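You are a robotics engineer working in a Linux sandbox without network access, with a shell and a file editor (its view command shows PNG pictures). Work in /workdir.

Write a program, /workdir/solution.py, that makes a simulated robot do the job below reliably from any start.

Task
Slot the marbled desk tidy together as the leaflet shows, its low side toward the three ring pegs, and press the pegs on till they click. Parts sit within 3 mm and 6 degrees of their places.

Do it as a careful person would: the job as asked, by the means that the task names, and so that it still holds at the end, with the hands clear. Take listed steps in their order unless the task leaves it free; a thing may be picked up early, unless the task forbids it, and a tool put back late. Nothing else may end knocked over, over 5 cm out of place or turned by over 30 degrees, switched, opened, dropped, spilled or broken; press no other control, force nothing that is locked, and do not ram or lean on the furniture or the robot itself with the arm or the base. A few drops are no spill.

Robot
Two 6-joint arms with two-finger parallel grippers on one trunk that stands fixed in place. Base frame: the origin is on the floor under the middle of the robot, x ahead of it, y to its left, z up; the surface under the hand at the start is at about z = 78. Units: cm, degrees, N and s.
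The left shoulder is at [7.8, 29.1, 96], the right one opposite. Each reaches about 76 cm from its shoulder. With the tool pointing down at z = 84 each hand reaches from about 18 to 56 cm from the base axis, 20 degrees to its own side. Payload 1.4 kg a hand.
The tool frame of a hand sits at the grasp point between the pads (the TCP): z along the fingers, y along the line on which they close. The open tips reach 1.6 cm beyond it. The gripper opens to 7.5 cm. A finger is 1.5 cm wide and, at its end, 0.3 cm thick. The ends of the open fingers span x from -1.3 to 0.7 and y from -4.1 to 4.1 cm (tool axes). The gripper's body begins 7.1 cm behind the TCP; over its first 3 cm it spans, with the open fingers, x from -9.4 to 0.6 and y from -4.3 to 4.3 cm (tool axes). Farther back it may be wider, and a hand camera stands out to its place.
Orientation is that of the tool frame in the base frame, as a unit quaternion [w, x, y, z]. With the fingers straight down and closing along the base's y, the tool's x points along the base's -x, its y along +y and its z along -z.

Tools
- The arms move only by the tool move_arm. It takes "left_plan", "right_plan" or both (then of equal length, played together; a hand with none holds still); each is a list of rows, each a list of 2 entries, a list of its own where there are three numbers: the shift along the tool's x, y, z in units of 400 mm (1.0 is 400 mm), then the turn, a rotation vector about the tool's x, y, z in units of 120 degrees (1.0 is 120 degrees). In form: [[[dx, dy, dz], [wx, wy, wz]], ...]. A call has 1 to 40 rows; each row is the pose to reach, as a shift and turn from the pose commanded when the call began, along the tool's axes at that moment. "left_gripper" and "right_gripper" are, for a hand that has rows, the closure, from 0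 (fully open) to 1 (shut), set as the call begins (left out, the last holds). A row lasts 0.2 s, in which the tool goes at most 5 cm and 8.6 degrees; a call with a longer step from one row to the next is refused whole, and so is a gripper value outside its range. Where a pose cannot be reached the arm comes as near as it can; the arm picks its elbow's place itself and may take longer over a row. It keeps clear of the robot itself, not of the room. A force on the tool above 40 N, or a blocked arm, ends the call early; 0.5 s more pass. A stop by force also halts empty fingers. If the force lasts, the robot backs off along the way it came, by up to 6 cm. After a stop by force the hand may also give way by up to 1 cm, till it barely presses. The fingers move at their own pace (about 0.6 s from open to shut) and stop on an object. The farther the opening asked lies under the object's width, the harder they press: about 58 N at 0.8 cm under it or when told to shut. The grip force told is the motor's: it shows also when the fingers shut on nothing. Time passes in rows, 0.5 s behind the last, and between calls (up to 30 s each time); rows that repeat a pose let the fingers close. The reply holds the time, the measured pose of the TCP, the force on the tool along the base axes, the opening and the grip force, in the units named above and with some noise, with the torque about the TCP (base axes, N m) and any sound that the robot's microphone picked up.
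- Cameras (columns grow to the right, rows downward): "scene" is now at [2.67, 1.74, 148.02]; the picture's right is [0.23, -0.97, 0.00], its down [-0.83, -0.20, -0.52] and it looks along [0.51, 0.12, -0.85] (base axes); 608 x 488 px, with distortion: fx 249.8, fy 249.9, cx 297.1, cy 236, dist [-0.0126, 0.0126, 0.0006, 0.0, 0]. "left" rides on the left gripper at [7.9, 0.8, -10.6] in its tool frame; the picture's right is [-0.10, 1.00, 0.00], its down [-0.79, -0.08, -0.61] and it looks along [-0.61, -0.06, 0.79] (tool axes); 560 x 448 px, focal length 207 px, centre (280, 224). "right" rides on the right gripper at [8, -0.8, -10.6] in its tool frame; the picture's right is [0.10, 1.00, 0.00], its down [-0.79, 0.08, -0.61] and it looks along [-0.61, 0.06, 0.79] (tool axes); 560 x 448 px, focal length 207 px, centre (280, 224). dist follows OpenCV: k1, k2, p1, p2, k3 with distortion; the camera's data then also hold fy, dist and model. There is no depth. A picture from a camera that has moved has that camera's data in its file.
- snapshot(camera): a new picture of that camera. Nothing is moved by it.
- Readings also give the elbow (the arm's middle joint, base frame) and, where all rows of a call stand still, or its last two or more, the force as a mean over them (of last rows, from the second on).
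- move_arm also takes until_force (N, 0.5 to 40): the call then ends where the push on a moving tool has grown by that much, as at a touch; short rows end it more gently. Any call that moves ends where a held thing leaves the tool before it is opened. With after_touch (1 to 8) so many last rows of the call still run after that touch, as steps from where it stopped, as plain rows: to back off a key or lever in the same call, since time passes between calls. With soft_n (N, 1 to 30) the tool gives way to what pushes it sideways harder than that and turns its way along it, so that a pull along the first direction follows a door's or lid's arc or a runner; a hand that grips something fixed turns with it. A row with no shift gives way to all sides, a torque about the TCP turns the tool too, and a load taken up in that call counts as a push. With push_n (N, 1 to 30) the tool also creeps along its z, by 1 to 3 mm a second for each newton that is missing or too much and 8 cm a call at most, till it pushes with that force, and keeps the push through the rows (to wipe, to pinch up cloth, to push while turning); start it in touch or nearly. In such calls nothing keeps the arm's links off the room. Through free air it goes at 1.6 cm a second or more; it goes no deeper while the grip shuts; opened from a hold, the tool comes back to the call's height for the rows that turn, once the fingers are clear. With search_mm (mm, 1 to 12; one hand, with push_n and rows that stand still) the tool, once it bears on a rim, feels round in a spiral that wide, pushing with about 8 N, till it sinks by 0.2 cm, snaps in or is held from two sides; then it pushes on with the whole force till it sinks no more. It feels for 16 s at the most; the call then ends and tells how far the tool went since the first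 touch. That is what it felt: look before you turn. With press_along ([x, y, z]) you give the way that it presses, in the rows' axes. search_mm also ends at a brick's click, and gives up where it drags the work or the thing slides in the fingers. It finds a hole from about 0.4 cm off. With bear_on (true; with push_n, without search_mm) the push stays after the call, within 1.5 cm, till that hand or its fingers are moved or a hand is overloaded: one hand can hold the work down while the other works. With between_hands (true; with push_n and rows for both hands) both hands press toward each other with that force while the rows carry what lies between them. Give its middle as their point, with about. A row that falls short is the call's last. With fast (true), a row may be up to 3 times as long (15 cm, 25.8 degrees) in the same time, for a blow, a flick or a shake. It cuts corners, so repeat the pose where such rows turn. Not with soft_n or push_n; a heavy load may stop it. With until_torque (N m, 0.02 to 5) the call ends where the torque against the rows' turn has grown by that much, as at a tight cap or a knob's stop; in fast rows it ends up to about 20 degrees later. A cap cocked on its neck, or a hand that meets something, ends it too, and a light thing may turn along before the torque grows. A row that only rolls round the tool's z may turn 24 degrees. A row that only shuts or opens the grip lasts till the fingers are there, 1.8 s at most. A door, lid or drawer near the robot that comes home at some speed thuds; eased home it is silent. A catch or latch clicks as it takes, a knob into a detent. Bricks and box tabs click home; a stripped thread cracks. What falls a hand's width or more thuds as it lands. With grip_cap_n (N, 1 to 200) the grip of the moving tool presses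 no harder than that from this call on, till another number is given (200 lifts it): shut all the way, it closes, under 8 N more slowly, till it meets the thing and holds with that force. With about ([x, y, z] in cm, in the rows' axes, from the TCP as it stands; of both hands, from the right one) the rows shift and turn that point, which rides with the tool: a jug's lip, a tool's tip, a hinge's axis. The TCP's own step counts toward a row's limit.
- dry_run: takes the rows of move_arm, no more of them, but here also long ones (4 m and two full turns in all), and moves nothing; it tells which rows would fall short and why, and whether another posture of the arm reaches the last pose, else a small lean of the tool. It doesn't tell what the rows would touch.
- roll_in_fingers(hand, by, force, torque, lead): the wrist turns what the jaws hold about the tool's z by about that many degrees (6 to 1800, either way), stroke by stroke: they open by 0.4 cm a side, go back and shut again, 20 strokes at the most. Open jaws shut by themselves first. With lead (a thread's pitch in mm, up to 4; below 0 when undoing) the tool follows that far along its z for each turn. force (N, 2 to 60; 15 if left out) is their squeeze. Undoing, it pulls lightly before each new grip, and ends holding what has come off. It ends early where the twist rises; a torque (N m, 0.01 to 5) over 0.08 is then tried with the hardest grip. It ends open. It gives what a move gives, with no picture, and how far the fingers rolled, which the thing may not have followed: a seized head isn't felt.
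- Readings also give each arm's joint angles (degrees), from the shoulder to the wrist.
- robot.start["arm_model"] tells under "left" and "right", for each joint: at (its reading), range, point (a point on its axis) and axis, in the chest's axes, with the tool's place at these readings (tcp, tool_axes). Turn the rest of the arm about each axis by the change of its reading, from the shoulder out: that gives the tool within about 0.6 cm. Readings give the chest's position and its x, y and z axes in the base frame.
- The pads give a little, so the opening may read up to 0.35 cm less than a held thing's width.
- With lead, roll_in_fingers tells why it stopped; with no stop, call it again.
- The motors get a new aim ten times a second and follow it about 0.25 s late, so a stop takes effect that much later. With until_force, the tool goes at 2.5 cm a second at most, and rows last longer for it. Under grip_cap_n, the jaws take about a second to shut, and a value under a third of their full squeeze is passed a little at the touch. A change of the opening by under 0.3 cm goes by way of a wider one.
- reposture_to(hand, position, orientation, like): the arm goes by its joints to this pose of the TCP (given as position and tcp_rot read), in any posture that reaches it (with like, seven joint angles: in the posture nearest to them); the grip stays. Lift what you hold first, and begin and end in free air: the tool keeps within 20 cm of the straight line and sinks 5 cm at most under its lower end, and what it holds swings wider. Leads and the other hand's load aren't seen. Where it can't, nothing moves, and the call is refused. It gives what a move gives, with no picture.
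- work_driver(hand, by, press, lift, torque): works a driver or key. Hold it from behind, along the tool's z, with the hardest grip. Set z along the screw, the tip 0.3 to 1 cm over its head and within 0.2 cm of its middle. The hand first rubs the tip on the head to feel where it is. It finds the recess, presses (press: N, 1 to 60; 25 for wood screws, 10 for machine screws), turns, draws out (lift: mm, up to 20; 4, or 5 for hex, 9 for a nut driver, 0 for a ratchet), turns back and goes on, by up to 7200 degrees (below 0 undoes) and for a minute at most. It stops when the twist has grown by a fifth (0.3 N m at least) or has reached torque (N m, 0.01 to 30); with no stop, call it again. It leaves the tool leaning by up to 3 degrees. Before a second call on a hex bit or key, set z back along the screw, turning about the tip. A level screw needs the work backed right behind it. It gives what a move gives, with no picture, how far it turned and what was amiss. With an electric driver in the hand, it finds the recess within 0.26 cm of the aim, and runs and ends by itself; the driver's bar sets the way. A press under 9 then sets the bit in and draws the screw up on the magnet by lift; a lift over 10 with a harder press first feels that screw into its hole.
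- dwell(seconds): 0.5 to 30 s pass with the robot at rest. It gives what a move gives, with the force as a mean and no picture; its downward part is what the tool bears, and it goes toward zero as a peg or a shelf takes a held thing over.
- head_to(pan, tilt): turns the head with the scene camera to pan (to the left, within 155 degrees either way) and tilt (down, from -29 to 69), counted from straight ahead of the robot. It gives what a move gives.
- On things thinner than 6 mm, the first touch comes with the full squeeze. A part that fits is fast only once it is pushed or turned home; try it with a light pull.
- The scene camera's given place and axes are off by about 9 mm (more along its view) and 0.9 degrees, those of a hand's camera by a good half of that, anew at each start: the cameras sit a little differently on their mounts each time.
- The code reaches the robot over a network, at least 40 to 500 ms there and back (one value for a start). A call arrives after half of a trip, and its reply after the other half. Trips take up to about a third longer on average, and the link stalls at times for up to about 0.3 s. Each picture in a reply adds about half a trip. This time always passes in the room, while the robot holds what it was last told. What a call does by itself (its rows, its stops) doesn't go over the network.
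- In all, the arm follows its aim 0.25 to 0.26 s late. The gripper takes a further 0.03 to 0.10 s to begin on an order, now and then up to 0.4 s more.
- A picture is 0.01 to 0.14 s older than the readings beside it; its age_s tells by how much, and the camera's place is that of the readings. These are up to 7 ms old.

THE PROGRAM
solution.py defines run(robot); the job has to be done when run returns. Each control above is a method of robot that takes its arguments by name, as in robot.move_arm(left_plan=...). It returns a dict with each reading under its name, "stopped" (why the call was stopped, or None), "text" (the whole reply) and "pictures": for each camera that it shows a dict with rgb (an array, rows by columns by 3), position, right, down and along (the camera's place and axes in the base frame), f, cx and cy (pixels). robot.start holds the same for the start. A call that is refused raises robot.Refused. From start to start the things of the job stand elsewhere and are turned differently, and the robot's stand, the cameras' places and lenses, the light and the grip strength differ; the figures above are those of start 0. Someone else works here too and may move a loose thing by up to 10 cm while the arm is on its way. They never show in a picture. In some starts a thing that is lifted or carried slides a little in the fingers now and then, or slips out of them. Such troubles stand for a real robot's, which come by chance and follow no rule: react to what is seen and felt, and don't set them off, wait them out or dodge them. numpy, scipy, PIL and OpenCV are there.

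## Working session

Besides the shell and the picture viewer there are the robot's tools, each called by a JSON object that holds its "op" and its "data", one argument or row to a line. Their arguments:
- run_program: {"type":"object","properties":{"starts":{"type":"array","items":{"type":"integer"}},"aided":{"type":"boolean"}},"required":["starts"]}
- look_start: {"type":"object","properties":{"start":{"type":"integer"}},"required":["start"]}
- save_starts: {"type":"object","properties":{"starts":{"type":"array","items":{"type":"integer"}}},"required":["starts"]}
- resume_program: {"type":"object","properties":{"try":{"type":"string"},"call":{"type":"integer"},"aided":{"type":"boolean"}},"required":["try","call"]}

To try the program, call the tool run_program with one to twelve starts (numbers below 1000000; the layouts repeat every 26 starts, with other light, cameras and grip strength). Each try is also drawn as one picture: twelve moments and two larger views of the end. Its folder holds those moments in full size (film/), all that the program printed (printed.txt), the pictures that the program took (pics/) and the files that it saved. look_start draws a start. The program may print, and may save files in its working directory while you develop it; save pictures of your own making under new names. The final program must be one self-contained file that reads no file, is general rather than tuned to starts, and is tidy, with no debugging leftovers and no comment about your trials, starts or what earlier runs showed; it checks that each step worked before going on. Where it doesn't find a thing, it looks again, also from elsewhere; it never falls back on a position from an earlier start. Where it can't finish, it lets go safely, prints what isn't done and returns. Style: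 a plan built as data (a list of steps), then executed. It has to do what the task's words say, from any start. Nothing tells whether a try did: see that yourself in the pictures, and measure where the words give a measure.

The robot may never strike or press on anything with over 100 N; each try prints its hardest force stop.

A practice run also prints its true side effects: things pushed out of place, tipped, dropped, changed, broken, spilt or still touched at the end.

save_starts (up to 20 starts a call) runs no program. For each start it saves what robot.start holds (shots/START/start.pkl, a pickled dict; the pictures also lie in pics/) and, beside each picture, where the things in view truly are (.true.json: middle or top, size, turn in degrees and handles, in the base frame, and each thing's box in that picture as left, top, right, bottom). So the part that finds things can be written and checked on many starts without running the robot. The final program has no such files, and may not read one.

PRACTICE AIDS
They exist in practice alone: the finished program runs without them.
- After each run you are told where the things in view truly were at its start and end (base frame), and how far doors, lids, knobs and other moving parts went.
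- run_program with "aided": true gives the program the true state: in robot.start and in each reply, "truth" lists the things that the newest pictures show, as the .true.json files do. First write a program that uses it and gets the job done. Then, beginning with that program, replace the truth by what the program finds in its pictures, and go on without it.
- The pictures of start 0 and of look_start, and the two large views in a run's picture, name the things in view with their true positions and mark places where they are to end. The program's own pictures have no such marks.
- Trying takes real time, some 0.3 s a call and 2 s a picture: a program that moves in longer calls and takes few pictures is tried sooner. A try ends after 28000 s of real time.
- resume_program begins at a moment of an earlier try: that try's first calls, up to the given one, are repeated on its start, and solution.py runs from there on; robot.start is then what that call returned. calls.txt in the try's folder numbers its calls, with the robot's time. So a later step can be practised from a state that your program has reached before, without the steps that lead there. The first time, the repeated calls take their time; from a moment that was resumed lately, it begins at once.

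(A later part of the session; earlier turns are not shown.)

```bash
cd /workdir; cat dev/p3_vision.py
```

```text
# ---------------------------------------------------------------- fitting shapes to pictures

# Colour: hue, its tolerance, and the least saturation, after white balance.
COLOURS = {"teal": (172, 30, 0.30), "blue": (225, 18, 0.30), "pink": (332, 22, 0.25),
           "yellow": (57, 13, 0.32), "wood": (37, 14, 0.25), "orange": (19, 12, 0.5),
           "purple": (273, 30, 0.2), "brass": (44, 18, 0.35)}
KINDS = list(COLOURS) + ["white", "rim", "dark", "red"]
GAMMA = 2.6


class Picture:
    """One picture. The list whites gathers the colour cast that the same camera has shown so far."""

    def __init__(self, data, whites=None):
        self.f = np.array([data["f"], data.get("fy", data["f"])], float)
        self.centre = np.array([data["cx"], data["cy"]], float) - 0.5
        self.dist = np.asarray(data.get("dist", np.zeros(5)), float)
        u, _, v = np.linalg.svd(np.array([data["right"], data["down"], data["along"]], float).T)
        self.camera = pose(data["position"], u @ v)
        rgb = np.asarray(data["rgb"], np.float32)
        few = rgb[::4, ::4].reshape(-1, 3)
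        high, low = few.max(1), few.min(1)
        grey = few[(low > 0.65 * high) & (high > np.percentile(high, 50)) & (high < 250)]
        whites = [] if whites is None else whites
        whites.append(np.median(grey / grey.mean(1, keepdims=True), 0) if len(grey) > 100 else np.ones(3))
        self.rgb = (rgb / np.median(whites, 0)).astype(np.float32)
        self.light = (np.maximum(self.rgb, 1) / 255) ** GAMMA     # in which a blurred edge keeps its place
        self.hsv = cv2.cvtColor(cv2.GaussianBlur(self.rgb, (0, 0), 0.7) / 255, cv2.COLOR_RGB2HSV)
        self.clipped = np.clip((cv2.GaussianBlur(rgb.max(2), (0, 0), 0.7) - 225) / 20, 0, 1)
        self.free = np.ones(rgb.shape[:2], np.uint8)      # where the gripper hides nothing
        self.maps = {}

    def project(self, points):
        """Pixels of points that are given in the camera's axes."""
        xy = points[..., :2] / np.maximum(points[..., 2:], 0.5)
        if self.dist.any():
            k1, k2, p1, p2, k3 = self.dist
            xy = np.clip(xy, -2, 2)
            x, y = xy[..., 0], xy[..., 1]
            r2 = x * x + y * y
            radial = 1 + r2 * (k1 + r2 * (k2 + r2 * k3))
            xy = np.stack([x * radial + 2 * p1 * x * y + p2 * (r2 + 2 * x * x),
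                           y * radial + p1 * (r2 + 2 * y * y) + 2 * p2 * x * y], -1)
        return xy * self.f + self.centre

    def rays(self, pixels):
        matrix = np.array([[self.f[0], 0, self.centre[0]], [0, self.f[1], self.centre[1]], [0, 0, 1]])
        xy = cv2.undistortPoints(np.asarray(pixels, float).reshape(-1, 1, 2), matrix, self.dist)[:, 0]
        return np.c_[xy, np.ones(len(xy))] @ self.camera[:3, :3].T

    def on_level(self, pixels, z):
        rays, eye = self.rays(pixels), self.camera[:3, 3]
        return eye + rays * (z - eye[2]) / np.minimum(rays[:, 2:], -1e-3)

    def shows(self, pixels, margin=3):
        size = np.array(self.free.shape[::-1])
        inside = ((pixels >= margin) & (pixels <= size - 1 - margin)).all(-1)
        index = np.clip(np.rint(pixels), 0, size - 1).astype(int)
        return inside & (self.free[index[..., 1], index[..., 0]] > 0)

    def likeness(self, kind):
        """How much each pixel looks like that colour, from 0 to 1; for white, its lightness."""
        if kind not in self.maps:
            hue, saturation, value = cv2.split(self.hsv)
            if kind in COLOURS:
                middle, tolerance, least = COLOURS[kind]
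                drift = self.clipped * (60 + 120 * (middle // 120) - middle) * 0.6      # toward yellow, cyan or magenta
                like = np.clip(2.5 - 2 * np.abs(wrap(hue - middle - drift)) / (tolerance + np.abs(drift)), 0, 1)
                like *= np.clip((saturation - least * (1 - 0.4 * self.clipped)) / 0.15 + 0.7, 0, 1) * np.clip(value / 0.04 - 0.5, 0, 1)
            elif kind == "red":      # sets orange off from wood
                red, green, _ = cv2.split(cv2.GaussianBlur(self.rgb, (0, 0), 0.7) + 10)
                like = self.likeness("orange") + 2 * np.log(red / green).clip(0, 0.6)
            elif kind == "dark":
                like = -2.0 * np.log(np.clip(self.rgb.max(2), 60, 160))
            else:
                like = np.log(self.rgb.min(2) + 12) * (1.5 if kind == "white" else 6.0)
            self.maps[kind] = like.astype(np.float32)
        return self.maps[kind]


def read_at(image, pixels):
    xy = pixels.astype(np.float32)
    return cv2.remap(image, xy[..., 0], xy[..., 1], cv2.INTER_LINEAR, borderMode=cv2.BORDER_REPLICATE)


def round_edges(foot, profile, colour, eye):
    """The outline of a turned body, as seen from the eye, in short edges."""
    angles = np.arange(24) * 15 * RAD
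    ring = np.c_[np.cos(angles), np.sin(angles), np.zeros(24)]
    points = np.vstack([ring * radius + (0, 0, z) for radius, z in profile]) + foot
    ahead = unit(points.mean(0) - eye)
    side = unit(np.cross(ahead, (0.3, 0.5, 0.1)))
    seen = (points - eye) @ np.array([side, np.cross(ahead, side)]).T / ((points - eye) @ ahead)[:, None]
    hull = points[cv2.convexHull((seen * 1000).astype(np.float32), returnPoints=False).ravel()]
    edges = []
    for start, end in zip(hull, np.roll(hull, -1, 0)):
        outward = unit(np.cross(end - start, start - eye))
        outward *= np.sign(outward @ (start - points.mean(0)))
        edges.append((start, end, outward, outward, colour))
    return edges


def hidden(points, eye, parts):
    """Which of the points lie behind a block of the parts, each a (shape, pose)."""
    out = np.zeros(len(points), bool)
    for shape, frame in parts:
        if shape.blocks:
            planes, back = np.array(shape.blocks), inv(frame)
            start = apply(back, points)
            rate = np.einsum("bpk,nk->nbp", planes[..., :3], apply(back, eye) - start)
            room = planes[..., 3] - np.einsum("bpk,nk->nbp", planes[..., :3], start)
            when = room / np.where(np.abs(rate) < 1e-9, 1e-9, rate)
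            enter = np.where(rate < -1e-9, when, 0).max(2).clip(0)
            leave = np.where(rate >= -1e-9, when, 1).min(2).clip(None, 1)
            out |= (enter < leave).any(1)
    return out


class Outline:
    """Points on the visible outline of a body (a list of parts) with that pose in the camera."""

    def __init__(self, picture, body, frame, others=(), spacing=4.0, clip=True):
        eye = inv(frame)[:3, 3]
        rows = []
        for number, (shape, place) in enumerate(body):
            local_eye = apply(inv(place), eye)
            edges = shape.edges + [e for r in shape.rounds for e in round_edges(*r, local_eye)]
            if not edges:
                continue
            start, end, one, other = (np.array([e[i] for e in edges], float) for i in range(4))
            view = local_eye - start
            kinds = np.array([KINDS.index(e[4]) for e in edges])
            facing = (one * view).sum(1) > 0, (other * view).sum(1) > 0
            keep = (facing[0] != facing[1]) | (one == other).all(1)
            ends = apply(frame @ place, np.array([start, end]))
            length = np.linalg.norm(np.diff(picture.project(ends), axis=0)[0], axis=1)
            count = np.where(keep & (length > 1.5), np.clip(np.rint(length / spacing), 1, 70), 0).astype(int)
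            which = np.repeat(np.arange(len(edges)), count)
            part = (np.arange(len(which)) - np.repeat(np.cumsum(count) - count, count) + 0.5) / count[which]
            rotation = place[:3, :3].T
            rows.append(np.c_[apply(place, start[which] + part[:, None] * (end - start)[which]),
                              unit(end - start)[which] @ rotation, unit(one + other)[which] @ rotation,
                              kinds[which],
                              np.full(len(which), number), count[which]])
        rows = np.vstack(rows) if rows else np.zeros((0, 12))
        seen = apply(frame, rows[:, :3])
        keep = seen[:, 2] > 2
        if clip:
            keep &= picture.shows(picture.project(seen))
        rows = rows[keep]
        across = unit(np.cross(rows[:, 3:6], rows[:, :3] - eye))
        across *= np.sign((across * rows[:, 6:9]).sum(1, keepdims=True))
        keep = ~hidden(rows[:, :3] + 0.04 * across, eye, body)
        for side in (-0.15, 0.15):
            beside = apply(frame, rows[:, :3] + side * across)
            keep &= ~hidden(beside - 0.45 * unit(beside), np.zeros(3), others)
        rows = rows[keep]
        self.points, self.along, self.across = rows[:, :3], rows[:, 3:6], across[keep]
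        self.kind, self.part = rows[:, 9].astype(int), rows[:, 10].astype(int)
        self.weight = np.minimum(1, 12 / rows[:, 11]) ** 0.5      # a long edge shares its errors

    def in_picture(self, picture, frame):
        """Pixels, outward normals, and how the former move along the latter with a step of the body."""
        seen = apply(frame, self.points)
        pixels = picture.project(seen)
        tangent = unit(picture.project(seen + 0.01 * self.along @ frame[:3, :3].T) - pixels)
        normal = tangent[:, ::-1] * (1, -1)
        outward = picture.project(seen + 0.01 * self.across @ frame[:3, :3].T) - pixels
        normal *= np.where((normal * outward).sum(1, keepdims=True) < 0, -1, 1)
        gain = normal * picture.f / seen[:, 2:]
        gain = np.c_[gain, -(gain * seen[:, :2]).sum(1) / seen[:, 2]] @ frame[:3, :3]
        return pixels, normal, np.c_[gain, np.cross(self.points, gain) * RAD]


def edge_profiles(picture, outline, pixels, normal, reach):
    """Offsets along each normal, and how much the picture looks like that edge at each of them."""
    offsets = np.arange(-reach - 2, reach + 2.01, 0.5)
    line = pixels[:, None] + offsets[:, None] * normal[:, None]
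    tangent = (normal[:, ::-1] * (1, -1))[:, None]
    colour = sum(read_at(picture.light, line + t * tangent) for t in (-1, 0, 1)) / 3
    change = colour[:, 5:-3] - colour[:, 3:-5]
    slope = np.sqrt((change ** 2).mean(2))
    level = colour[:, 4:-4].mean(2)
    level = GAMMA * level * (1 + 0.1 * level ** (-1 / GAMMA))
    agree = np.zeros_like(slope)
    for kind in np.unique(outline.kind):
        rows = outline.kind == kind
        like = read_at(picture.likeness(KINDS[kind]), line[rows])
        agree[rows] = np.clip(like[:, :-8] - like[:, 8:], 0, 1)
        if KINDS[kind] in ("white", "rim"):
            slope[rows] = np.maximum(-change[rows].mean(2), 0)
    strength = slope / (slope + 0.04 * level) * (0.12 + 0.88 * agree) * picture.shows(line[:, 4:-4], 1)
    return offsets[4:-4], slope, strength


def edge_offsets(offsets, slope, strength, expected, sigma):
    """The likeliest edge near the expected offset, to a fraction of a pixel, and its strength."""
    peak = (slope[:, 1:-1] >= slope[:, :-2]) & (slope[:, 1:-1] > slope[:, 2:])
    near = np.exp(-0.5 * ((offsets[1:-1] - expected[:, None]) / sigma) ** 2)
    best = (strength[:, 1:-1] * peak * near).argmax(1) + 1
    rows = np.arange(len(best))
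    before, at, after = (slope[rows, best + i] for i in (-1, 0, 1))
    fraction = np.clip((before - after) / np.minimum(before - 2 * at + after, -1e-6) / 2, -0.5, 0.5)
    return offsets[best] + 0.5 * fraction, strength[rows, best] * peak[rows, best - 1]


class Fit:
    """A body's pose in the camera, how its parts have tipped, the information on both, and how much of it was seen."""

    def __init__(self, frame, tipped, information, outline, hits):
        self.frame, self.tipped, self.information, self.outline, self.hits = frame, tipped, information, outline, hits
        self.count = int(hits.sum())
        self.share = self.count / max(len(hits), 1)
        self.score = self.count * self.share ** 2


EDGE_NOISE = 0.7      # pixels


def fit(picture, body, guess, covariance, others=(), reaches=(6, 3, 2), start=None):
    """Moves the body's pose in the camera from the guess till its outline lies on the picture's edges.

    Rows of the covariance beyond the sixth let the body's further parts tip about their own x.
    """
    frame = guess if start is None else start
    prior, tipped = np.linalg.inv(covariance), np.zeros(len(covariance) - 6)
    for reach in reaches:
        parts = [(shape, place @ spin(x=by)) for (shape, place), by in zip_longest(body, (0, *tipped), fillvalue=0)]
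        outline = Outline(picture, parts, frame, others)
        if len(outline.points) < 6:
            return Fit(frame, tipped, 0 * prior, outline, np.zeros(len(outline.points), bool))
        pixels, normal, gain = outline.in_picture(picture, frame)
        gain = np.column_stack([gain] + [gain @ adjoint(body[part][1])[:, 3] * (outline.part == part)
                                         for part in range(1, len(tipped) + 1)])
        profiles = edge_profiles(picture, outline, pixels, normal, reach)
        moved, pull = np.zeros(len(prior)), prior @ np.r_[six_of(inv(frame) @ guess), -tipped]
        for sigma in np.geomspace(reach * 0.7, max(0.6, reach * 0.25), 5):
            found, strength = edge_offsets(*profiles, gain @ moved, sigma)
            for _ in range(2):
                weight = strength * outline.weight / (1 + ((found - gain @ moved) / sigma) ** 2) ** 2
                weight /= EDGE_NOISE ** 2
                information = gain.T @ (weight[:, None] * gain)
                moved = np.linalg.solve(information + prior, gain.T @ (weight * found) + pull)
        frame, tipped = frame @ step(moved[:6]), tipped + moved[6:]
    return Fit(frame, tipped, information, outline, (np.abs(found - gain @ moved) < 0.9) & (strength > 0.25))


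def match(picture, outline, frames, blur):
    """How well the outline agrees with the colours of the picture, for each pose in the camera."""
    total, count = np.zeros(len(frames)), np.zeros(len(frames))
    for kind in np.unique(outline.kind):
        rows = outline.kind == kind
        like = cv2.GaussianBlur(picture.likeness(KINDS[kind]), (0, 0), blur)
        gap = 0.3 * outline.across[rows]
        points = np.vstack([outline.points[rows] - gap, outline.points[rows] + gap]).astype(np.float32)
        for at in range(0, len(frames), 2000):
            some = frames[at:at + 2000].astype(np.float32)
            pixels = picture.project((some[:, :3, :3] @ points.T + some[:, :3, 3:]).transpose(0, 2, 1))
            inside, outside = np.split(read_at(like, pixels), 2, 1)
            shown = np.logical_and(*np.split(picture.shows(pixels), 2, 1))
            limit = 0.4 if KINDS[kind] == "rim" else 1.0
            total[at:at + 2000] += (np.clip(inside - outside, -limit, limit) * shown).sum(1)
            count[at:at + 2000] += shown.sum(1)
    return total / np.maximum(count, 0.6 * len(outline.points) + 1)


def hide_gripper(picture, mount, opening):
    """Marks the pixels that the hand's own fingers and body cover."""
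    seen = inv(mount)
    outlines = [np.array([(0.75, -5.6, -6.3), (0.75, 5.6, -6.3), (3, 7, -12), (3, -7, -12)])]
    for side in (-1, 1):
        rim = np.vstack([FINGER_END[:1], FINGER_FRONT, FINGER_ROOT, FINGER_REAR[::-1], FINGER_END[1:]])
        pad = np.vstack([rim[-6:], (0.75, 0, TIP), (0.75, 0, -7.1)])
        front = np.vstack([rim[1:9], (0.75, 0, -7.1), (0.75, 0, TIP)])
        outlines += [finger(points, opening, side) for points in (rim, pad, front)]
    covered = np.zeros_like(picture.free)
    for points in outlines:
        cv2.fillPoly(covered, [np.rint(picture.project(apply(seen, points))).astype(np.int32)], 1)
    lowest = int(picture.project(apply(seen, [(0.75, 0, -6.3)]))[0, 1])
    covered[lowest:, 130:430] = 1
    picture.free = 1 - cv2.dilate(covered, np.ones((5, 5), np.uint8))


def best_few(scores, sixes, count, apart):
    """The best candidates that differ by more than apart in some respect."""
    chosen, scores = [], scores.copy()
    while len(chosen) < count and scores.max() > -1:
        chosen.append(int(scores.argmax()))
        scores[(np.abs(sixes - sixes[chosen[-1]]) <= apart).all(1)] = -9
    return chosen


def calibrate_mount(picture, mount, opening):
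    """The camera's pose in the tool, found from where it sees the fingers."""
    body, guess = [(fingers_shape(opening), np.eye(4))], inv(mount)
    sixes = grid(span(1.5, 0.3), span(1.5, 0.15), span(1.5, 0.15), [0], [0], [0])
    frames = guess @ steps(sixes)
    scores = match(picture, Outline(picture, body, guess), frames, 1.0)
    fits = [fit(picture, body, guess, spread(0.6, 0.6, 0.6, 0.4, 0.4, 0.4), reaches=(5, 3, 2), start=frames[i])
            for i in best_few(scores, sixes, 3, 0.35)]
    return max(fits, key=lambda f: f.count)


def search(picture, body, guess, covariance, others=()):
    """Like fit, but first tries out all the poses that the covariance allows, a few pixels apart."""
    outline = Outline(picture, body, guess, others, spacing=10)
    starts = [guess]
    if len(outline.points) >= 10:
        root = np.linalg.cholesky(covariance[:6, :6])
        pixels = [picture.project(apply(guess @ step(0.01 * six), outline.points)).ravel() for six in (0 * root[0], *root.T)]
        _, sizes, ways = np.linalg.svd((np.array(pixels[1:]) - pixels[0]).T * 100, full_matrices=False)
        sizes /= np.sqrt(len(outline.points))
        pitch = 3.0
        while np.prod(1 + 2 * np.rint(2.6 * sizes / pitch)) > 40000:
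            pitch *= 1.1
        shifts = grid(*(span(2.6 * size, pitch) for size in sizes))
        shifts = shifts[np.linalg.norm(shifts / sizes, axis=1) < 3.3]
        if len(shifts) > 1:
            frames = guess @ steps(shifts / sizes @ ways @ root.T)
            scores = match(picture, outline, frames, pitch / 2)
            starts = [frames[i] for i in best_few(scores, shifts, 3, 2.2 * pitch)]
    fits = [fit(picture, body, guess, covariance, others, (7, 4, 2.5, 2), start) for start in starts]
    return max(fits, key=lambda f: f.score)
```

```bash
cd /workdir; cat dev/p4_arm.py
```

```text
# ---------------------------------------------------------------- the arms

class Trouble(Exception):
    """A step did not go as planned."""


def hand(position, heading=0.0, tilt=0.0):
    """A tool pose: fingers down and closing across the heading, then tilted to point along it."""
    return pose(position, turn((0, 0, heading)) @ turn((0, -tilt, 0)) @ np.diag([-1.0, 1.0, -1.0]))


def straight(corners, pace):
    """Poses on straight lines from the first corner on, at most pace cm or three times as many degrees apart."""
    poses = []
    for start, end in zip(corners, corners[1:]):
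        way = six_of(inv(start) @ end)
        count = int(np.ceil(max(np.linalg.norm(way[:3]) / pace, np.linalg.norm(way[3:]) / (3 * pace), 0.1)))
        poses += [start @ step(way * (i + 1) / count) for i in range(count)]
    return poses


def row_of(six):
    return [(six[:3] / 40).tolist(), (six[3:] / 120).tolist()]


# What makes a tool lie elsewhere than it is read, and how large each part may be.
JOINT_ZERO, SAG, STAND, WRIST, LOCAL = slice(0, 6), slice(6, 9), slice(9, 15), slice(15, 21), slice(21, 27)
LOCAL_SIZES = np.array([0.12, 0.12, 0.12, 0.25, 0.25, 0.25])
ERROR_SIZES = np.r_[0.7, 0.7, 0.7, 3.5, 3.5, 3.5, [0.25] * 3, [1.2] * 3, [0.5] * 3, [0.2] * 3, [0.7] * 3, LOCAL_SIZES]
STRAIGHTEST_ELBOW = 27.0                      # a straighter arm droops more than it reads
FULL_OPENING = 7.5


class Arm:
    """Moves one hand. Its poses are true ones: the readings, corrected by the estimated errors."""

    def __init__(self, robot, side, errors):
        self.robot, self.side, self.errors = robot, side, errors
        start, model = robot.start, robot.start["arm_model"][side]
        chest = pose(start["chest position"], np.array(start["chest axes"], float).T)
        self.used = np.linalg.norm(model["axis"], axis=1) > 0.5
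        self.zero, self.limits = np.array(model["at"])[self.used], np.array(model["range"])[self.used]
        self.limits[2, 0] = STRAIGHTEST_ELBOW
        self.axes = unit(np.array(model["axis"])[self.used] @ chest[:3, :3].T)
        self.points = apply(chest, model["point"])[self.used]
        self.tool_at_zero = chest @ pose(model["tcp"], Rotation.from_matrix(np.array(model["tool_axes"]).T).as_matrix())
        self.heard = ""
        self.read(start)
        self.told_mount = inv(self.reading) @ Picture(start["pictures"][side]).camera
        self.mount, self.looked_from = self.told_mount, self.reading

    def read(self, reply):
        w, x, y, z = reply[self.side + "_tcp_rot"]
        self.joints = np.array(reply[self.side + "_joint angles"], float)[self.used]
        self.take_reading(pose(reply[self.side + "_position"], Rotation.from_quat((x, y, z, w)).as_matrix()))
        self.force = np.array(reply[self.side + "_force"], float)
        self.opening, self.squeeze = reply[self.side + "_opening"], reply[self.side + "_finger_force"]

    def take_reading(self, reading):
        self.reading = reading
        self.joints = self.solve(reading, self.joints, self.as_read)[0]

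    def as_read(self, joints):
        """The tool's pose by the robot's own model, and its steps (in its own axes) per degree of each joint."""
        frame, axes, points = np.eye(4), np.empty((6, 3)), np.empty((6, 3))
        for i, angle in enumerate(joints - self.zero):
            axes[i], points[i] = frame[:3, :3] @ self.axes[i], apply(frame, self.points[i])
            rotation = turn(self.axes[i] * angle)
            frame = frame @ pose(self.points[i] - rotation @ self.points[i], rotation)
        frame = frame @ self.tool_at_zero
        rates = np.c_[np.cross(axes, frame[:3, 3] - points) * RAD @ frame[:3, :3], axes @ frame[:3, :3]]
        return frame, rates.T, points

    def truly(self, joints):
        """The tool's true pose, its steps per degree of each joint, and per unit of each error."""
        frame, rates, points = self.as_read(joints)
        masses = np.array([points[1:3].mean(0), points[2:4].mean(0), points[4], (points[5] + frame[:3, 3]) / 2])
        axis = frame[:3, :3] @ rates[3:, 1]
        loads = np.array([np.cross(masses[i:] - points[i + 1], (0, 0, -0.09)).sum(0) @ axis for i in range(3)])
        bent = joints + self.errors[JOINT_ZERO]
        bent[1:4] += self.errors[SAG] * loads
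        frame, rates, _ = self.as_read(bent)
        foot = pose(self.points[0])
        stand = foot @ step(self.errors[STAND])
        frame = stand @ inv(foot) @ frame @ step(self.errors[WRIST] + self.errors[LOCAL])
        return frame, rates, np.hstack([rates, rates[:, 1:4] * loads, adjoint(inv(frame) @ stand), np.eye(6), np.eye(6)])

    @property
    def tool(self):
        return self.truly(self.joints)[0]

    def bearing(self, point):
        return np.arctan2(*(np.asarray(point)[:2] - self.points[0, :2])[::-1]) / RAD

    def solve(self, target, joints=None, model=None):
        """The joint angles for a pose, and by how many degrees they keep clear of their limits."""
        if joints is None:
            bearing = self.bearing(target[:3, 3])
            heading = np.arctan2(-target[0, 1], target[1, 1]) / RAD
            joints = np.array([-bearing, 30, 90, 55, 90, wrap(heading - bearing)])
        for _ in range(20):
            frame, rates, _ = (model or self.truly)(joints)
            miss = six_of(inv(frame) @ target)
            if np.abs(miss).max() < 0.003:
                return joints, min((joints - self.limits[:, 0]).min(), (self.limits[:, 1] - joints).min())
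            change = np.linalg.solve(rates.T @ rates + 1e-4 * np.eye(6), rates.T @ miss)
            joints = joints + change * min(1, 25 / np.abs(change).max())
        return joints, -99.0

    def room(self, *targets):
        """The least clearance from the joint limits at these poses, in degrees; below 0 if one is out of reach."""
        least = np.inf
        for target in targets:
            least = min(least, self.solve(target)[1])
            if least < 0:
                break
        return least

    def meets_body(self, target):
        row = row_of(six_of(inv(self.reading) @ self.as_read(self.solve(target)[0])[0]))
        return "body" in self.robot.dry_run(**{self.side + "_plan": [row]})["text"]

    def send(self, path, opening=None, **options):
        """Runs through a path of joint angles, a row for each."""
        readings = [self.as_read(joints)[0] for joints in path]
        if opening is not None:
            options[self.side + "_gripper"] = float(np.clip(1 - opening / FULL_OPENING, 0, 1))
        origin = self.reading
        while readings:
            sixes = [six_of(inv(origin) @ reading) for reading in readings[:40]]
            count = next((i for i, six in enumerate(sixes) if np.linalg.norm(six[3:]) > 110), len(sixes))
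            rows = [row_of(six) for six in sixes[:count]]
            reply = self.robot.move_arm(**{self.side + "_plan": rows}, **options)
            self.read(reply)
            self.heard += str(reply.get("heard", ""))
            if reply["stopped"]:
                raise Trouble(f"the {self.side} arm was stopped ({reply['stopped']})")
            if "out of reach" in reply["text"] and np.abs(rows).max() > 1e-3:
                raise Trouble(f"the {self.side} arm fell short")
            origin, readings = readings[count - 1], readings[count:]

    def trace(self, poses, **options):
        """Runs through the poses, a row for each."""
        path = [self.joints]
        for target in poses:
            joints, room = self.solve(target, path[-1])
            if room < -2:
                raise Trouble(f"the {self.side} arm cannot reach far enough")
            path.append(joints)
        self.send(path[1:], **options)

    def line(self, *targets, pace=2.0, **options):
        self.trace(straight((self.tool, *targets), pace), **options)

    def swing(self, target, **options):
        """Goes to the pose by the joints, with a soft start and end."""
        joints, room = self.solve(target)
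        if room < 0:
            raise Trouble(f"the {self.side} arm cannot reach far enough")
        rates = np.array([self.as_read(self.joints + part * (joints - self.joints))[1] @ (joints - self.joints)
                          for part in np.linspace(0, 1, 7)])
        count = max(np.linalg.norm(rates[:, :3], axis=1).max() / 2.6, np.linalg.norm(rates[:, 3:], axis=1).max() / 4.8)
        parts = (1 - np.cos(np.linspace(0, np.pi, int(count) + 3)[1:])) / 2
        self.send([self.joints + part * (joints - self.joints) for part in parts], **options)

    def settle(self, target, within=(0.1, 0.1, 0.1), tries=5):
        """Goes to the pose, and nudges the hand till it rests that near to it along the tool's axes."""
        for _ in range(tries):
            miss = six_of(inv(self.tool) @ target)
            if (np.abs(miss) < np.r_[within, 0.4, 0.4, 0.4]).all() or self.force[2] > 15:
                break
            self.line(target, pace=1.0)

    def grip(self, opening, **options):
        self.send([self.joints] * 2, opening, **options)
```

```bash
cd /workdir; cat dev/p5_world.py dev/p6_hands.py
```

```text
# ---------------------------------------------------------------- where things are

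TABLE = 78.0
PACKED = (("teal", 0), ("blue", 0), ("teal", 0), ("pink", 0), ("teal", 180), ("yellow", 0), ("teal", 0))
# How far off a thing's pose may be: three shifts and three turns, in its own axes.
SPOTTED = spread(3, 3, 0, 0, 0, 10)
GUESSED = spread(0.5, 0.5, 0.05, 0.2, 0.2, 3)
NUDGED = spread(0.25, 0.25, 0.02, 0.1, 0.1, 1.0)
SLOTTED = spread(0.1, 0.05, 0.03, 0.7, 0.2, 0.3)
SEATED = spread(0.03, 0.03, 0.01, 0.5, 0.1, 0.2)
TIPPED = spread(0, 0, 0, 2, 0, 0)
FIT_FLOOR = spread(0.015, 0.015, 0.015, 0.04, 0.04, 0.04)


def own_axes(frame, doubt):
    about = adjoint(pose(rotation=frame[:3, :3].T))
    return about @ doubt @ about.T


class Thing:
    """Its place is counted from what it is on: a hand, another thing, or else the robot's base."""

    def __init__(self, name, shape, colour=None):
        self.name, self.shape, self.colour = name, shape, colour
        self.on = self.place = self.index = None

    @property
    def known(self):
        return self.place is not None and (not isinstance(self.on, Thing) or self.on.known)

    @property
    def frame(self):
        if self.on is None:
            return self.place
        return (self.on.tool if isinstance(self.on, Arm) else self.on.frame) @ self.place


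class World:
    """A Kalman filter over the errors of the arms and of the head's camera, and the places of the things."""

    def __init__(self, robot):
        self.robot = robot
        self.rack, self.base = Thing("rack", rack_shape()), Thing("base", base_shape(GROOVE_Y, STUD_X))
        self.panels = [Thing(colour + " panel", panel_shape(colour), colour) for colour, _ in PACKED]
        self.pegs = [Thing(colour + " peg", peg_shape(colour), colour) for colour in ("orange", "purple", "orange")]
        self.things = [self.rack, self.base] + self.panels + self.pegs
        sizes = np.r_[ERROR_SIZES, ERROR_SIZES, 0.8, 0.8, 1.2, 0.8, 0.8, 0.8]
        self.errors, count = np.zeros(len(sizes)), len(ERROR_SIZES)
        self.covariance = spread(*sizes, *np.zeros(6 * len(self.things)))
        self.index = {"left": np.arange(count), "right": count + np.arange(count), "scene": 2 * count + np.arange(6)}
        self.whites = {camera: [] for camera in self.index}
        self.arms = {"left": Arm(robot, "left", self.errors[:count]),
                     "right": Arm(robot, "right", self.errors[count:2 * count])}
        for number, thing in enumerate(self.things):
            thing.index = len(sizes) + 6 * number + np.arange(6)
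        for panel, (_, yaw), y in zip(self.panels, PACKED, RACK_Y):
            self.put(panel, self.rack, flat(0, y, 0, yaw), SLOTTED)

    def parts_on(self, thing):
        return [part for part in self.things if part.on is thing]

    def loose_on(self, thing):
        """The long panels on the base, which may tip in their grooves till a cross panel locks them."""
        parts = self.parts_on(thing)
        return parts if thing is self.base and all(part.colour in GROOVE_Y for part in parts) else []

    def body(self, thing):
        return [(thing.shape, np.eye(4))] + [(part.shape, part.place) for part in self.parts_on(thing)]

    def loosen(self, thing, by=NUDGED):
        self.covariance[np.ix_(thing.index, thing.index)] += by

    def bend(self, arm):
        """Allows for an arm that gives way, more than it reads, to what it touches."""
        local = self.index[arm.side][LOCAL]
        self.covariance[local, local] += (2 * LOCAL_SIZES) ** 2

    def put(self, thing, on, place, doubt):
        """Starts afresh with a thing."""
        thing.on, thing.place = on, place
        self.covariance[thing.index] = self.covariance[:, thing.index] = 0
        self.loosen(thing, doubt)

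    def picture(self, camera, data=None):
        """Takes a picture. The part of an arm's error that follows no rule fades as the hand moves on."""
        picture = Picture(data or self.robot.snapshot(camera=camera)["pictures"][camera], self.whites[camera])
        picture.name, picture.told, arm = camera, picture.camera, self.arms.get(camera)
        if arm:
            arm.take_reading(picture.told @ inv(arm.told_mount))
            hide_gripper(picture, arm.mount, arm.opening)
            moved, arm.looked_from = six_of(inv(arm.looked_from) @ arm.reading), arm.reading
            kept = 0.9 * np.exp(-np.linalg.norm(moved / (12, 12, 12, 30, 30, 30)))
            local = self.index[camera][LOCAL]
            self.errors[local] *= kept
            self.covariance[local] *= kept
            self.covariance[:, local] *= kept
            self.covariance[local, local] += (1 - kept ** 2) * LOCAL_SIZES ** 2
        self.camera(picture)
        return picture

    def rates(self, thing):
        """The steps of a thing or a tool, in its own axes, per unit of each part of the filter's state."""
        rates = np.zeros((6, len(self.covariance)))
        if isinstance(thing, Arm):
            rates[:, self.index[thing.side]] = thing.truly(thing.joints)[2]
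        elif thing is not None:
            rates = adjoint(inv(thing.place)) @ self.rates(thing.on)
            rates[:, thing.index] = np.eye(6)
        return rates

    def camera(self, picture):
        """Brings the camera's pose in a fresh picture up to date, and returns its rates."""
        arm = self.arms.get(picture.name)
        if arm:
            picture.camera = arm.tool @ arm.mount
            return adjoint(inv(arm.mount)) @ self.rates(arm)
        picture.camera = picture.told @ step(self.errors[self.index["scene"]])
        return np.eye(len(self.covariance))[self.index["scene"]]

    def expect(self, picture, thing):
        """A thing's pose in the camera, and the rates and the covariance of it and of the leans of its loose parts."""
        by_camera = self.camera(picture)
        frame = inv(picture.camera) @ thing.frame
        by_leans = np.eye(len(self.covariance))[[part.index[3] for part in self.loose_on(thing)]]
        rates = np.vstack([self.rates(thing) - adjoint(inv(frame)) @ by_camera, by_leans])
        eye = inv(frame)[:3, 3]
        depth = np.r_[unit(eye) * 0.04 * np.clip(np.linalg.norm(eye) - 25, 0, 20), 0, 0, 0]     # is seen poorly from afar
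        doubt = rates @ self.covariance @ rates.T
        doubt[:6, :6] += FIT_FLOOR + np.outer(depth, depth)
        return frame, rates, doubt

    def others(self, picture, thing):
        """The parts that may hide the thing, with their poses in the camera."""
        seen = inv(picture.camera)
        return ([(other.shape, seen @ other.frame) for other in self.things if other.known and thing not in (other, other.on)]
                + [(gripper_shape(arm.opening), seen @ arm.tool) for arm in self.arms.values() if arm.side != picture.name])

    def measure(self, picture, thing):
        """Fits a thing near its expected place; changes nothing."""
        guess, _, doubt = self.expect(picture, thing)
        return search(picture, self.body(thing), guess, doubt, self.others(picture, thing))

    def accept(self, picture, thing, found):
        done = np.zeros(len(self.covariance))
        for _ in range(3):
            guess, rates, doubt = self.expect(picture, thing)
            gain = self.covariance @ rates.T @ np.linalg.inv(doubt)
            change = gain @ np.r_[six_of(inv(guess) @ found.frame) + rates[:6] @ done, found.tipped] - done
            self.errors += change[:len(self.errors)]
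            for each in self.things:
                if each.place is not None:
                    each.place = each.place @ step(change[each.index])
            done += change
        self.covariance -= gain @ (doubt - np.linalg.inv(found.information + np.linalg.inv(doubt))) @ gain.T
        self.covariance = (self.covariance + self.covariance.T) / 2
        self.camera(picture)

    def see(self, picture, thing, share=0.5, count=40, moved=0.0):
        """Measures a thing that may have moved by so much; tells whether it was there."""
        saved = self.covariance.copy()
        self.loosen(thing, moved)
        found = self.measure(picture, thing)
        guess, _, doubt = self.expect(picture, thing)
        surprise = six_of(inv(guess) @ found.frame)
        if thing.on is None and surprise @ np.linalg.solve(doubt[:6, :6], surprise) > 12:
            note("SURPRISE", surprise)
            self.loosen(thing, own_axes(thing.place, GUESSED))
            found = self.measure(picture, thing)
        seen = found.share >= share and found.count >= count
        note("see", picture.name, thing.name, "%.2f" % found.share, found.count, six_of(inv(self.expect(picture, thing)[0]) @ found.frame), *([found.tipped, "leans", np.array([turn_of(inv(groove_seat(p.colour)) @ p.place)[0] for p in self.loose_on(thing)]) + found.tipped] if len(found.tipped) else []))
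        overlay(picture, found, thing.name)
        if seen:
            self.accept(picture, thing, found)
        else:
            self.covariance = saved
        return seen

    def reconsider(self, picture, thing, places):
        """Moves a part to one of these places on its stand, if it fits the picture clearly better there."""
        places, scores = [thing.place] + places, []
        for thing.place in places:
            scores.append(self.measure(picture, thing).score)
        scores[0] = 1.5 * scores[0] + 10
        thing.place = places[np.argmax(scores)]
        if np.argmax(scores): note("RECONSIDER", picture.name, thing.name, np.array(scores), six_of(inv(places[0]) @ thing.place))

    def trials(self, picture, thing, places, doubt):
        """Fits a loose thing at each of these places, with a doubt in the base's axes; changes nothing."""
        saved, fits = (thing.on, thing.place, self.covariance.copy()), []
        for place in places:
            self.put(thing, None, place, own_axes(place, doubt))
            fits.append(self.measure(picture, thing))
        thing.on, thing.place, self.covariance = saved
        return fits

    def choose(self, picture, thing, places, doubt, share, count):
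        """Tells whether a loose thing is at one of these places, and notes it."""
        tries = list(zip(self.trials(picture, thing, places, doubt), places))
        found, place = max(tries, key=lambda t: t[0].score)
        note("choose", picture.name, thing.name, [("%.2f" % f.share, f.count) for f, w in tries], place[:3, 3], yaw_of(place))
        overlay(picture, found, thing.name)
        if found.share < share or found.count < count:
            return False
        self.put(thing, None, place, own_axes(place, doubt + SPOTTED))
        self.accept(picture, thing, found)
        return True

    def sweep(self, picture, thing, height, middle, reach, yaws, share):
        """Tries the rack or the base all over a piece of the table, at these yaws; tells whether it is there."""
        self.camera(picture)
        seen, scores, sixes = inv(picture.camera), [], []
        pitch = 0.75
        blur = 1.2 if picture.name == "scene" else 2.0
        for some in np.array_split(yaws, max(1, len(yaws) // 6)):
            typical = seen @ flat(*middle, TABLE + height, np.mean(some))
            outline = Outline(picture, self.body(thing), typical, spacing=picture.f[0] * 2.5 / max(typical[2, 3], 15), clip=False)
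            sixes.append(grid(middle[0] + span(reach[0], pitch), middle[1] + span(reach[1], pitch), [TABLE + height], [0], [0], some))
            scores.append(match(picture, outline, seen @ steps(sixes[-1]), blur))
        sixes = np.vstack(sixes)
        best = best_few(np.concatenate(scores), sixes, 6, (2, 2, 1, 1, 1, 12))
        return self.choose(picture, thing, steps(sixes[best]), GUESSED, share, 60)

    def clearance(self, tool, opening, *spared):
        """How far a hand with that pose keeps from the table and from all known things but the spared ones."""
        points = apply(tool, hand_points(opening))
        least = points[:, 2].min() - TABLE
        for thing in self.things:
            if thing.known and thing not in spared and not isinstance(thing.on, Arm):
                planes = np.array(thing.shape.blocks)
                outside = apply(inv(thing.frame), points) @ planes[..., :3].reshape(-1, 3).T - planes[..., 3].ravel()
                least = min(least, outside.reshape(len(points), -1, 6).max(2).min() - 0.3 * (thing in self.pegs))
        return least


# ---------------------------------------------------------------- looking and getting about

TRAVEL = 92.0                                 # an empty hand passes over all panels at this height
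WATCH = 101.0                                 # the height of a camera that watches the other hand
APART = 12.5                                  # its hand keeps that far from the other one
ROOM = 6.0                                    # degrees that a planned pose keeps from the joints' limits


def groove_seat(colour):
    return flat(0, GROOVE_Y[colour], -GROOVE_DEPTH, 180)


def lifted(frame, by):
    return shift(z=by) @ frame


def tilt_on(part):
    """The tilt of the hand when the part that it holds is upright."""
    return np.arctan2(-part.place[0, 2], -part.place[2, 2]) / RAD


def first(options, trouble):
    """The first of the options; it is a trouble if there is none."""
    for option in options:
        return option
    raise Trouble(trouble)


class Bench:
    """What all steps share: finding things, and moving the hands between them."""

    def __init__(self, robot):
        self.robot, self.world = robot, World(robot)
        self.left, self.right = self.world.arms["left"], self.world.arms["right"]
        self.rack, self.base, self.watcher = self.world.rack, self.world.base, None
        for arm in (self.left, self.right):
            arm.mount = inv(calibrate_mount(Picture(robot.start["pictures"][arm.side]), arm.mount, arm.opening).frame)

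    def home(self):
        """Where the base is worked on: left of the rack, clear of the leaflet."""
        middle = apply(self.rack.frame, (-1, 33.5, 0))
        return np.array([max(middle[0], 41.0), middle[1]])

    def other(self, arm):
        return self.right if arm is self.left else self.left

    def held(self, arm):
        return next(iter(self.world.parts_on(arm)), None)

    def above(self, arm, tool, height=TRAVEL):
        """A pose of that height from which the arm can come straight to the given one, or None."""
        rise = max(0, height - tool[2, 3])
        back, inward = -tool[:3, 2] * (1, 1, 0) / -tool[2, 2], unit((arm.points[0] - tool[:3, 3]) * (1, 1, 0))
        shifts = [back * min(rise, 9)] + [inward * by for by in (0, 4, 8, 12, 16)]
        return next((high for by in shifts if arm.room(high := pose(by + (0, 0, rise)) @ tool) > ROOM), None)

    def rise(self, arm):
        if arm.tool[2, 3] < TRAVEL - 1:
            high = self.above(arm, arm.tool)
            arm.line(arm.tool @ shift(z=-6) if high is None else high)

    def travel(self, arm, target, **options):
        """Takes an empty hand up and over to above the pose."""
        high = self.above(arm, target)
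        if high is None:
            raise Trouble(f"the {arm.side} arm cannot get above its work")
        watcher, self.watcher = self.watcher, None
        if watcher is self.other(arm):
            self.park(watcher)
        self.rise(arm)
        arm.swing(high, **options)

    def park(self, arm, aside=(0, 0)):
        x, y = (29, self.home()[1] - 3) if arm is self.left and self.rack.known else (30, 14 if arm is self.left else -38)
        poses = (hand((x + aside[0], y + aside[1], z), 0, tilt) for z, tilt in ((99, 0), (99, 8), (97, 12), (94, 20)))
        target = first((tool for tool in poses if arm.room(tool) > ROOM + 1), f"the {arm.side} arm cannot get out of the way")
        if np.abs(six_of(inv(arm.tool) @ target)).max() > 4:
            self.travel(arm, target)

    def find_rack(self):
        world = self.world
        for aside in ((0, 0), (-6, 3), (-8, -6)):
            self.park(self.right, aside)
            if aside[0]:
                self.park(self.left, aside)
            picture = world.picture("scene")
            if world.sweep(picture, self.rack, BOARD_HEIGHT, (45, -8), (18, 28), span(20, 4), 0.45):
                return
        raise Trouble("the rack is not to be seen")

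    def find_base(self):
        world = self.world
        for aside in (None, (0, 0), (-4, -12), (4, -6)):
            if aside:
                self.park(self.left, aside)
            picture = world.picture("left")
            world.see(picture, self.rack, 0.45)
            if world.sweep(picture, self.base, BASE_HEIGHT, self.home() + (3, 2), (17, 17), np.arange(0, 360, 5), 0.58):
                return
        raise Trouble("the base is not to be seen")

    def survey(self):
        """Makes sure of where the rack and the base are."""
        for thing, find in ((self.rack, self.find_rack), (self.base, self.find_base)):
            if not thing.known:
                find()

    def mind_leans(self, picture):
        """Any jolt may tip the loose panels in their grooves, a little or all the way."""
        for panel in self.world.loose_on(self.base):
            seat = groove_seat(panel.colour)
            now = turn_of(inv(seat) @ panel.place)[0]
            self.world.loosen(panel, TIPPED)
            self.world.reconsider(picture, panel, [seat @ spin(x=lean) for lean in (-LEAN, 0, LEAN) if abs(lean - now) > LEAN / 2])

    def look(self, arm, thing):
        """Measures the rack or the base in a new picture."""
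        for _ in range(2):
            picture = self.world.picture(arm.side)
            if thing is self.base:
                self.mind_leans(picture)
            if self.world.see(picture, thing, 0.38, 25) or self.world.see(picture, thing, 0.45, 25, GUESSED):
                return picture
        thing.place = None
        raise Trouble(f"the {thing.name} is not where it was")

    def watch(self, arm, frame):
        """Sets an idle hand's camera before the face of a panel that has this pose."""
        aim, views = frame[:3, 3], []
        for aside, distance, tilt in grid(span(45, 15), (29, 32, 35, 39, 44), (45, 35)):
            tool = hand((0, 0, 0), arm.bearing(aim) + aside, tilt)
            way = unit(tool[:3, 2] * (1, 1, 0))
            eye = np.array([*(aim - distance * way)[:2], WATCH])
            tool = pose(eye - tool[:3, :3] @ arm.mount[:3, 3]) @ tool
            crowding = max(0, APART - abs((tool[:3, 3] - aim) @ frame[:3, 1]))
            if eye[0] > 17 and np.linalg.norm(eye[:2] - arm.points[0, :2]) > 16:
                views.append((min(abs(way @ frame[:3, 1]), 0.85) / (distance + abs(aside) / 30 + 2 * crowding), tool))
        view = first((tool for _, tool in sorted(views, key=lambda view: -view[0]) if arm.room(tool) > ROOM),
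                     f"the {arm.side} camera cannot get a view")
        self.watcher = arm
        if np.abs(six_of(inv(arm.tool) @ view)).max() > 5:
            self.rise(arm)
            arm.swing(view, opening=FULL_OPENING)

    def close(self, arm, width, asked=0.0):
        """Closes the fingers, and makes sure that they hold something of that width."""
        arm.grip(asked)
        if not width - 0.35 < arm.opening < width + 0.15:
            arm.grip(asked)
        note("gripped", arm.opening, arm.squeeze, arm.force)
        if not width - 0.35 < arm.opening < width + 0.15:
            raise Trouble(f"the {arm.side} hand closed to {arm.opening} cm, not on what it was meant to hold")

    def withdraw(self, arm):
        """Brings a hand up from wherever it is."""
        if arm.tool[2, 3] < TRAVEL - 1:
            highs = (lifted(arm.tool, by) for by in (4.5, 3))
            arm.line(next((high for high in highs if arm.room(high) > 0), arm.tool @ shift(z=-4.5)), pace=0.7)
            self.rise(arm)

    def recover(self):
        """Brings the hands up, after a step has gone wrong; a hand keeps its part if it still has it."""
        for arm in (self.left, self.right):
            part = self.held(arm)
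            if part:
                arm.grip(0)
                if arm.opening < (0.2 if part in self.world.panels else 1.3):
                    note("LOST", part.name)
                    part.on = part.place = None
            elif arm.squeeze > 5 and arm.opening > 0.2:
                arm.grip(arm.opening + 0.6)
            self.withdraw(arm)
```

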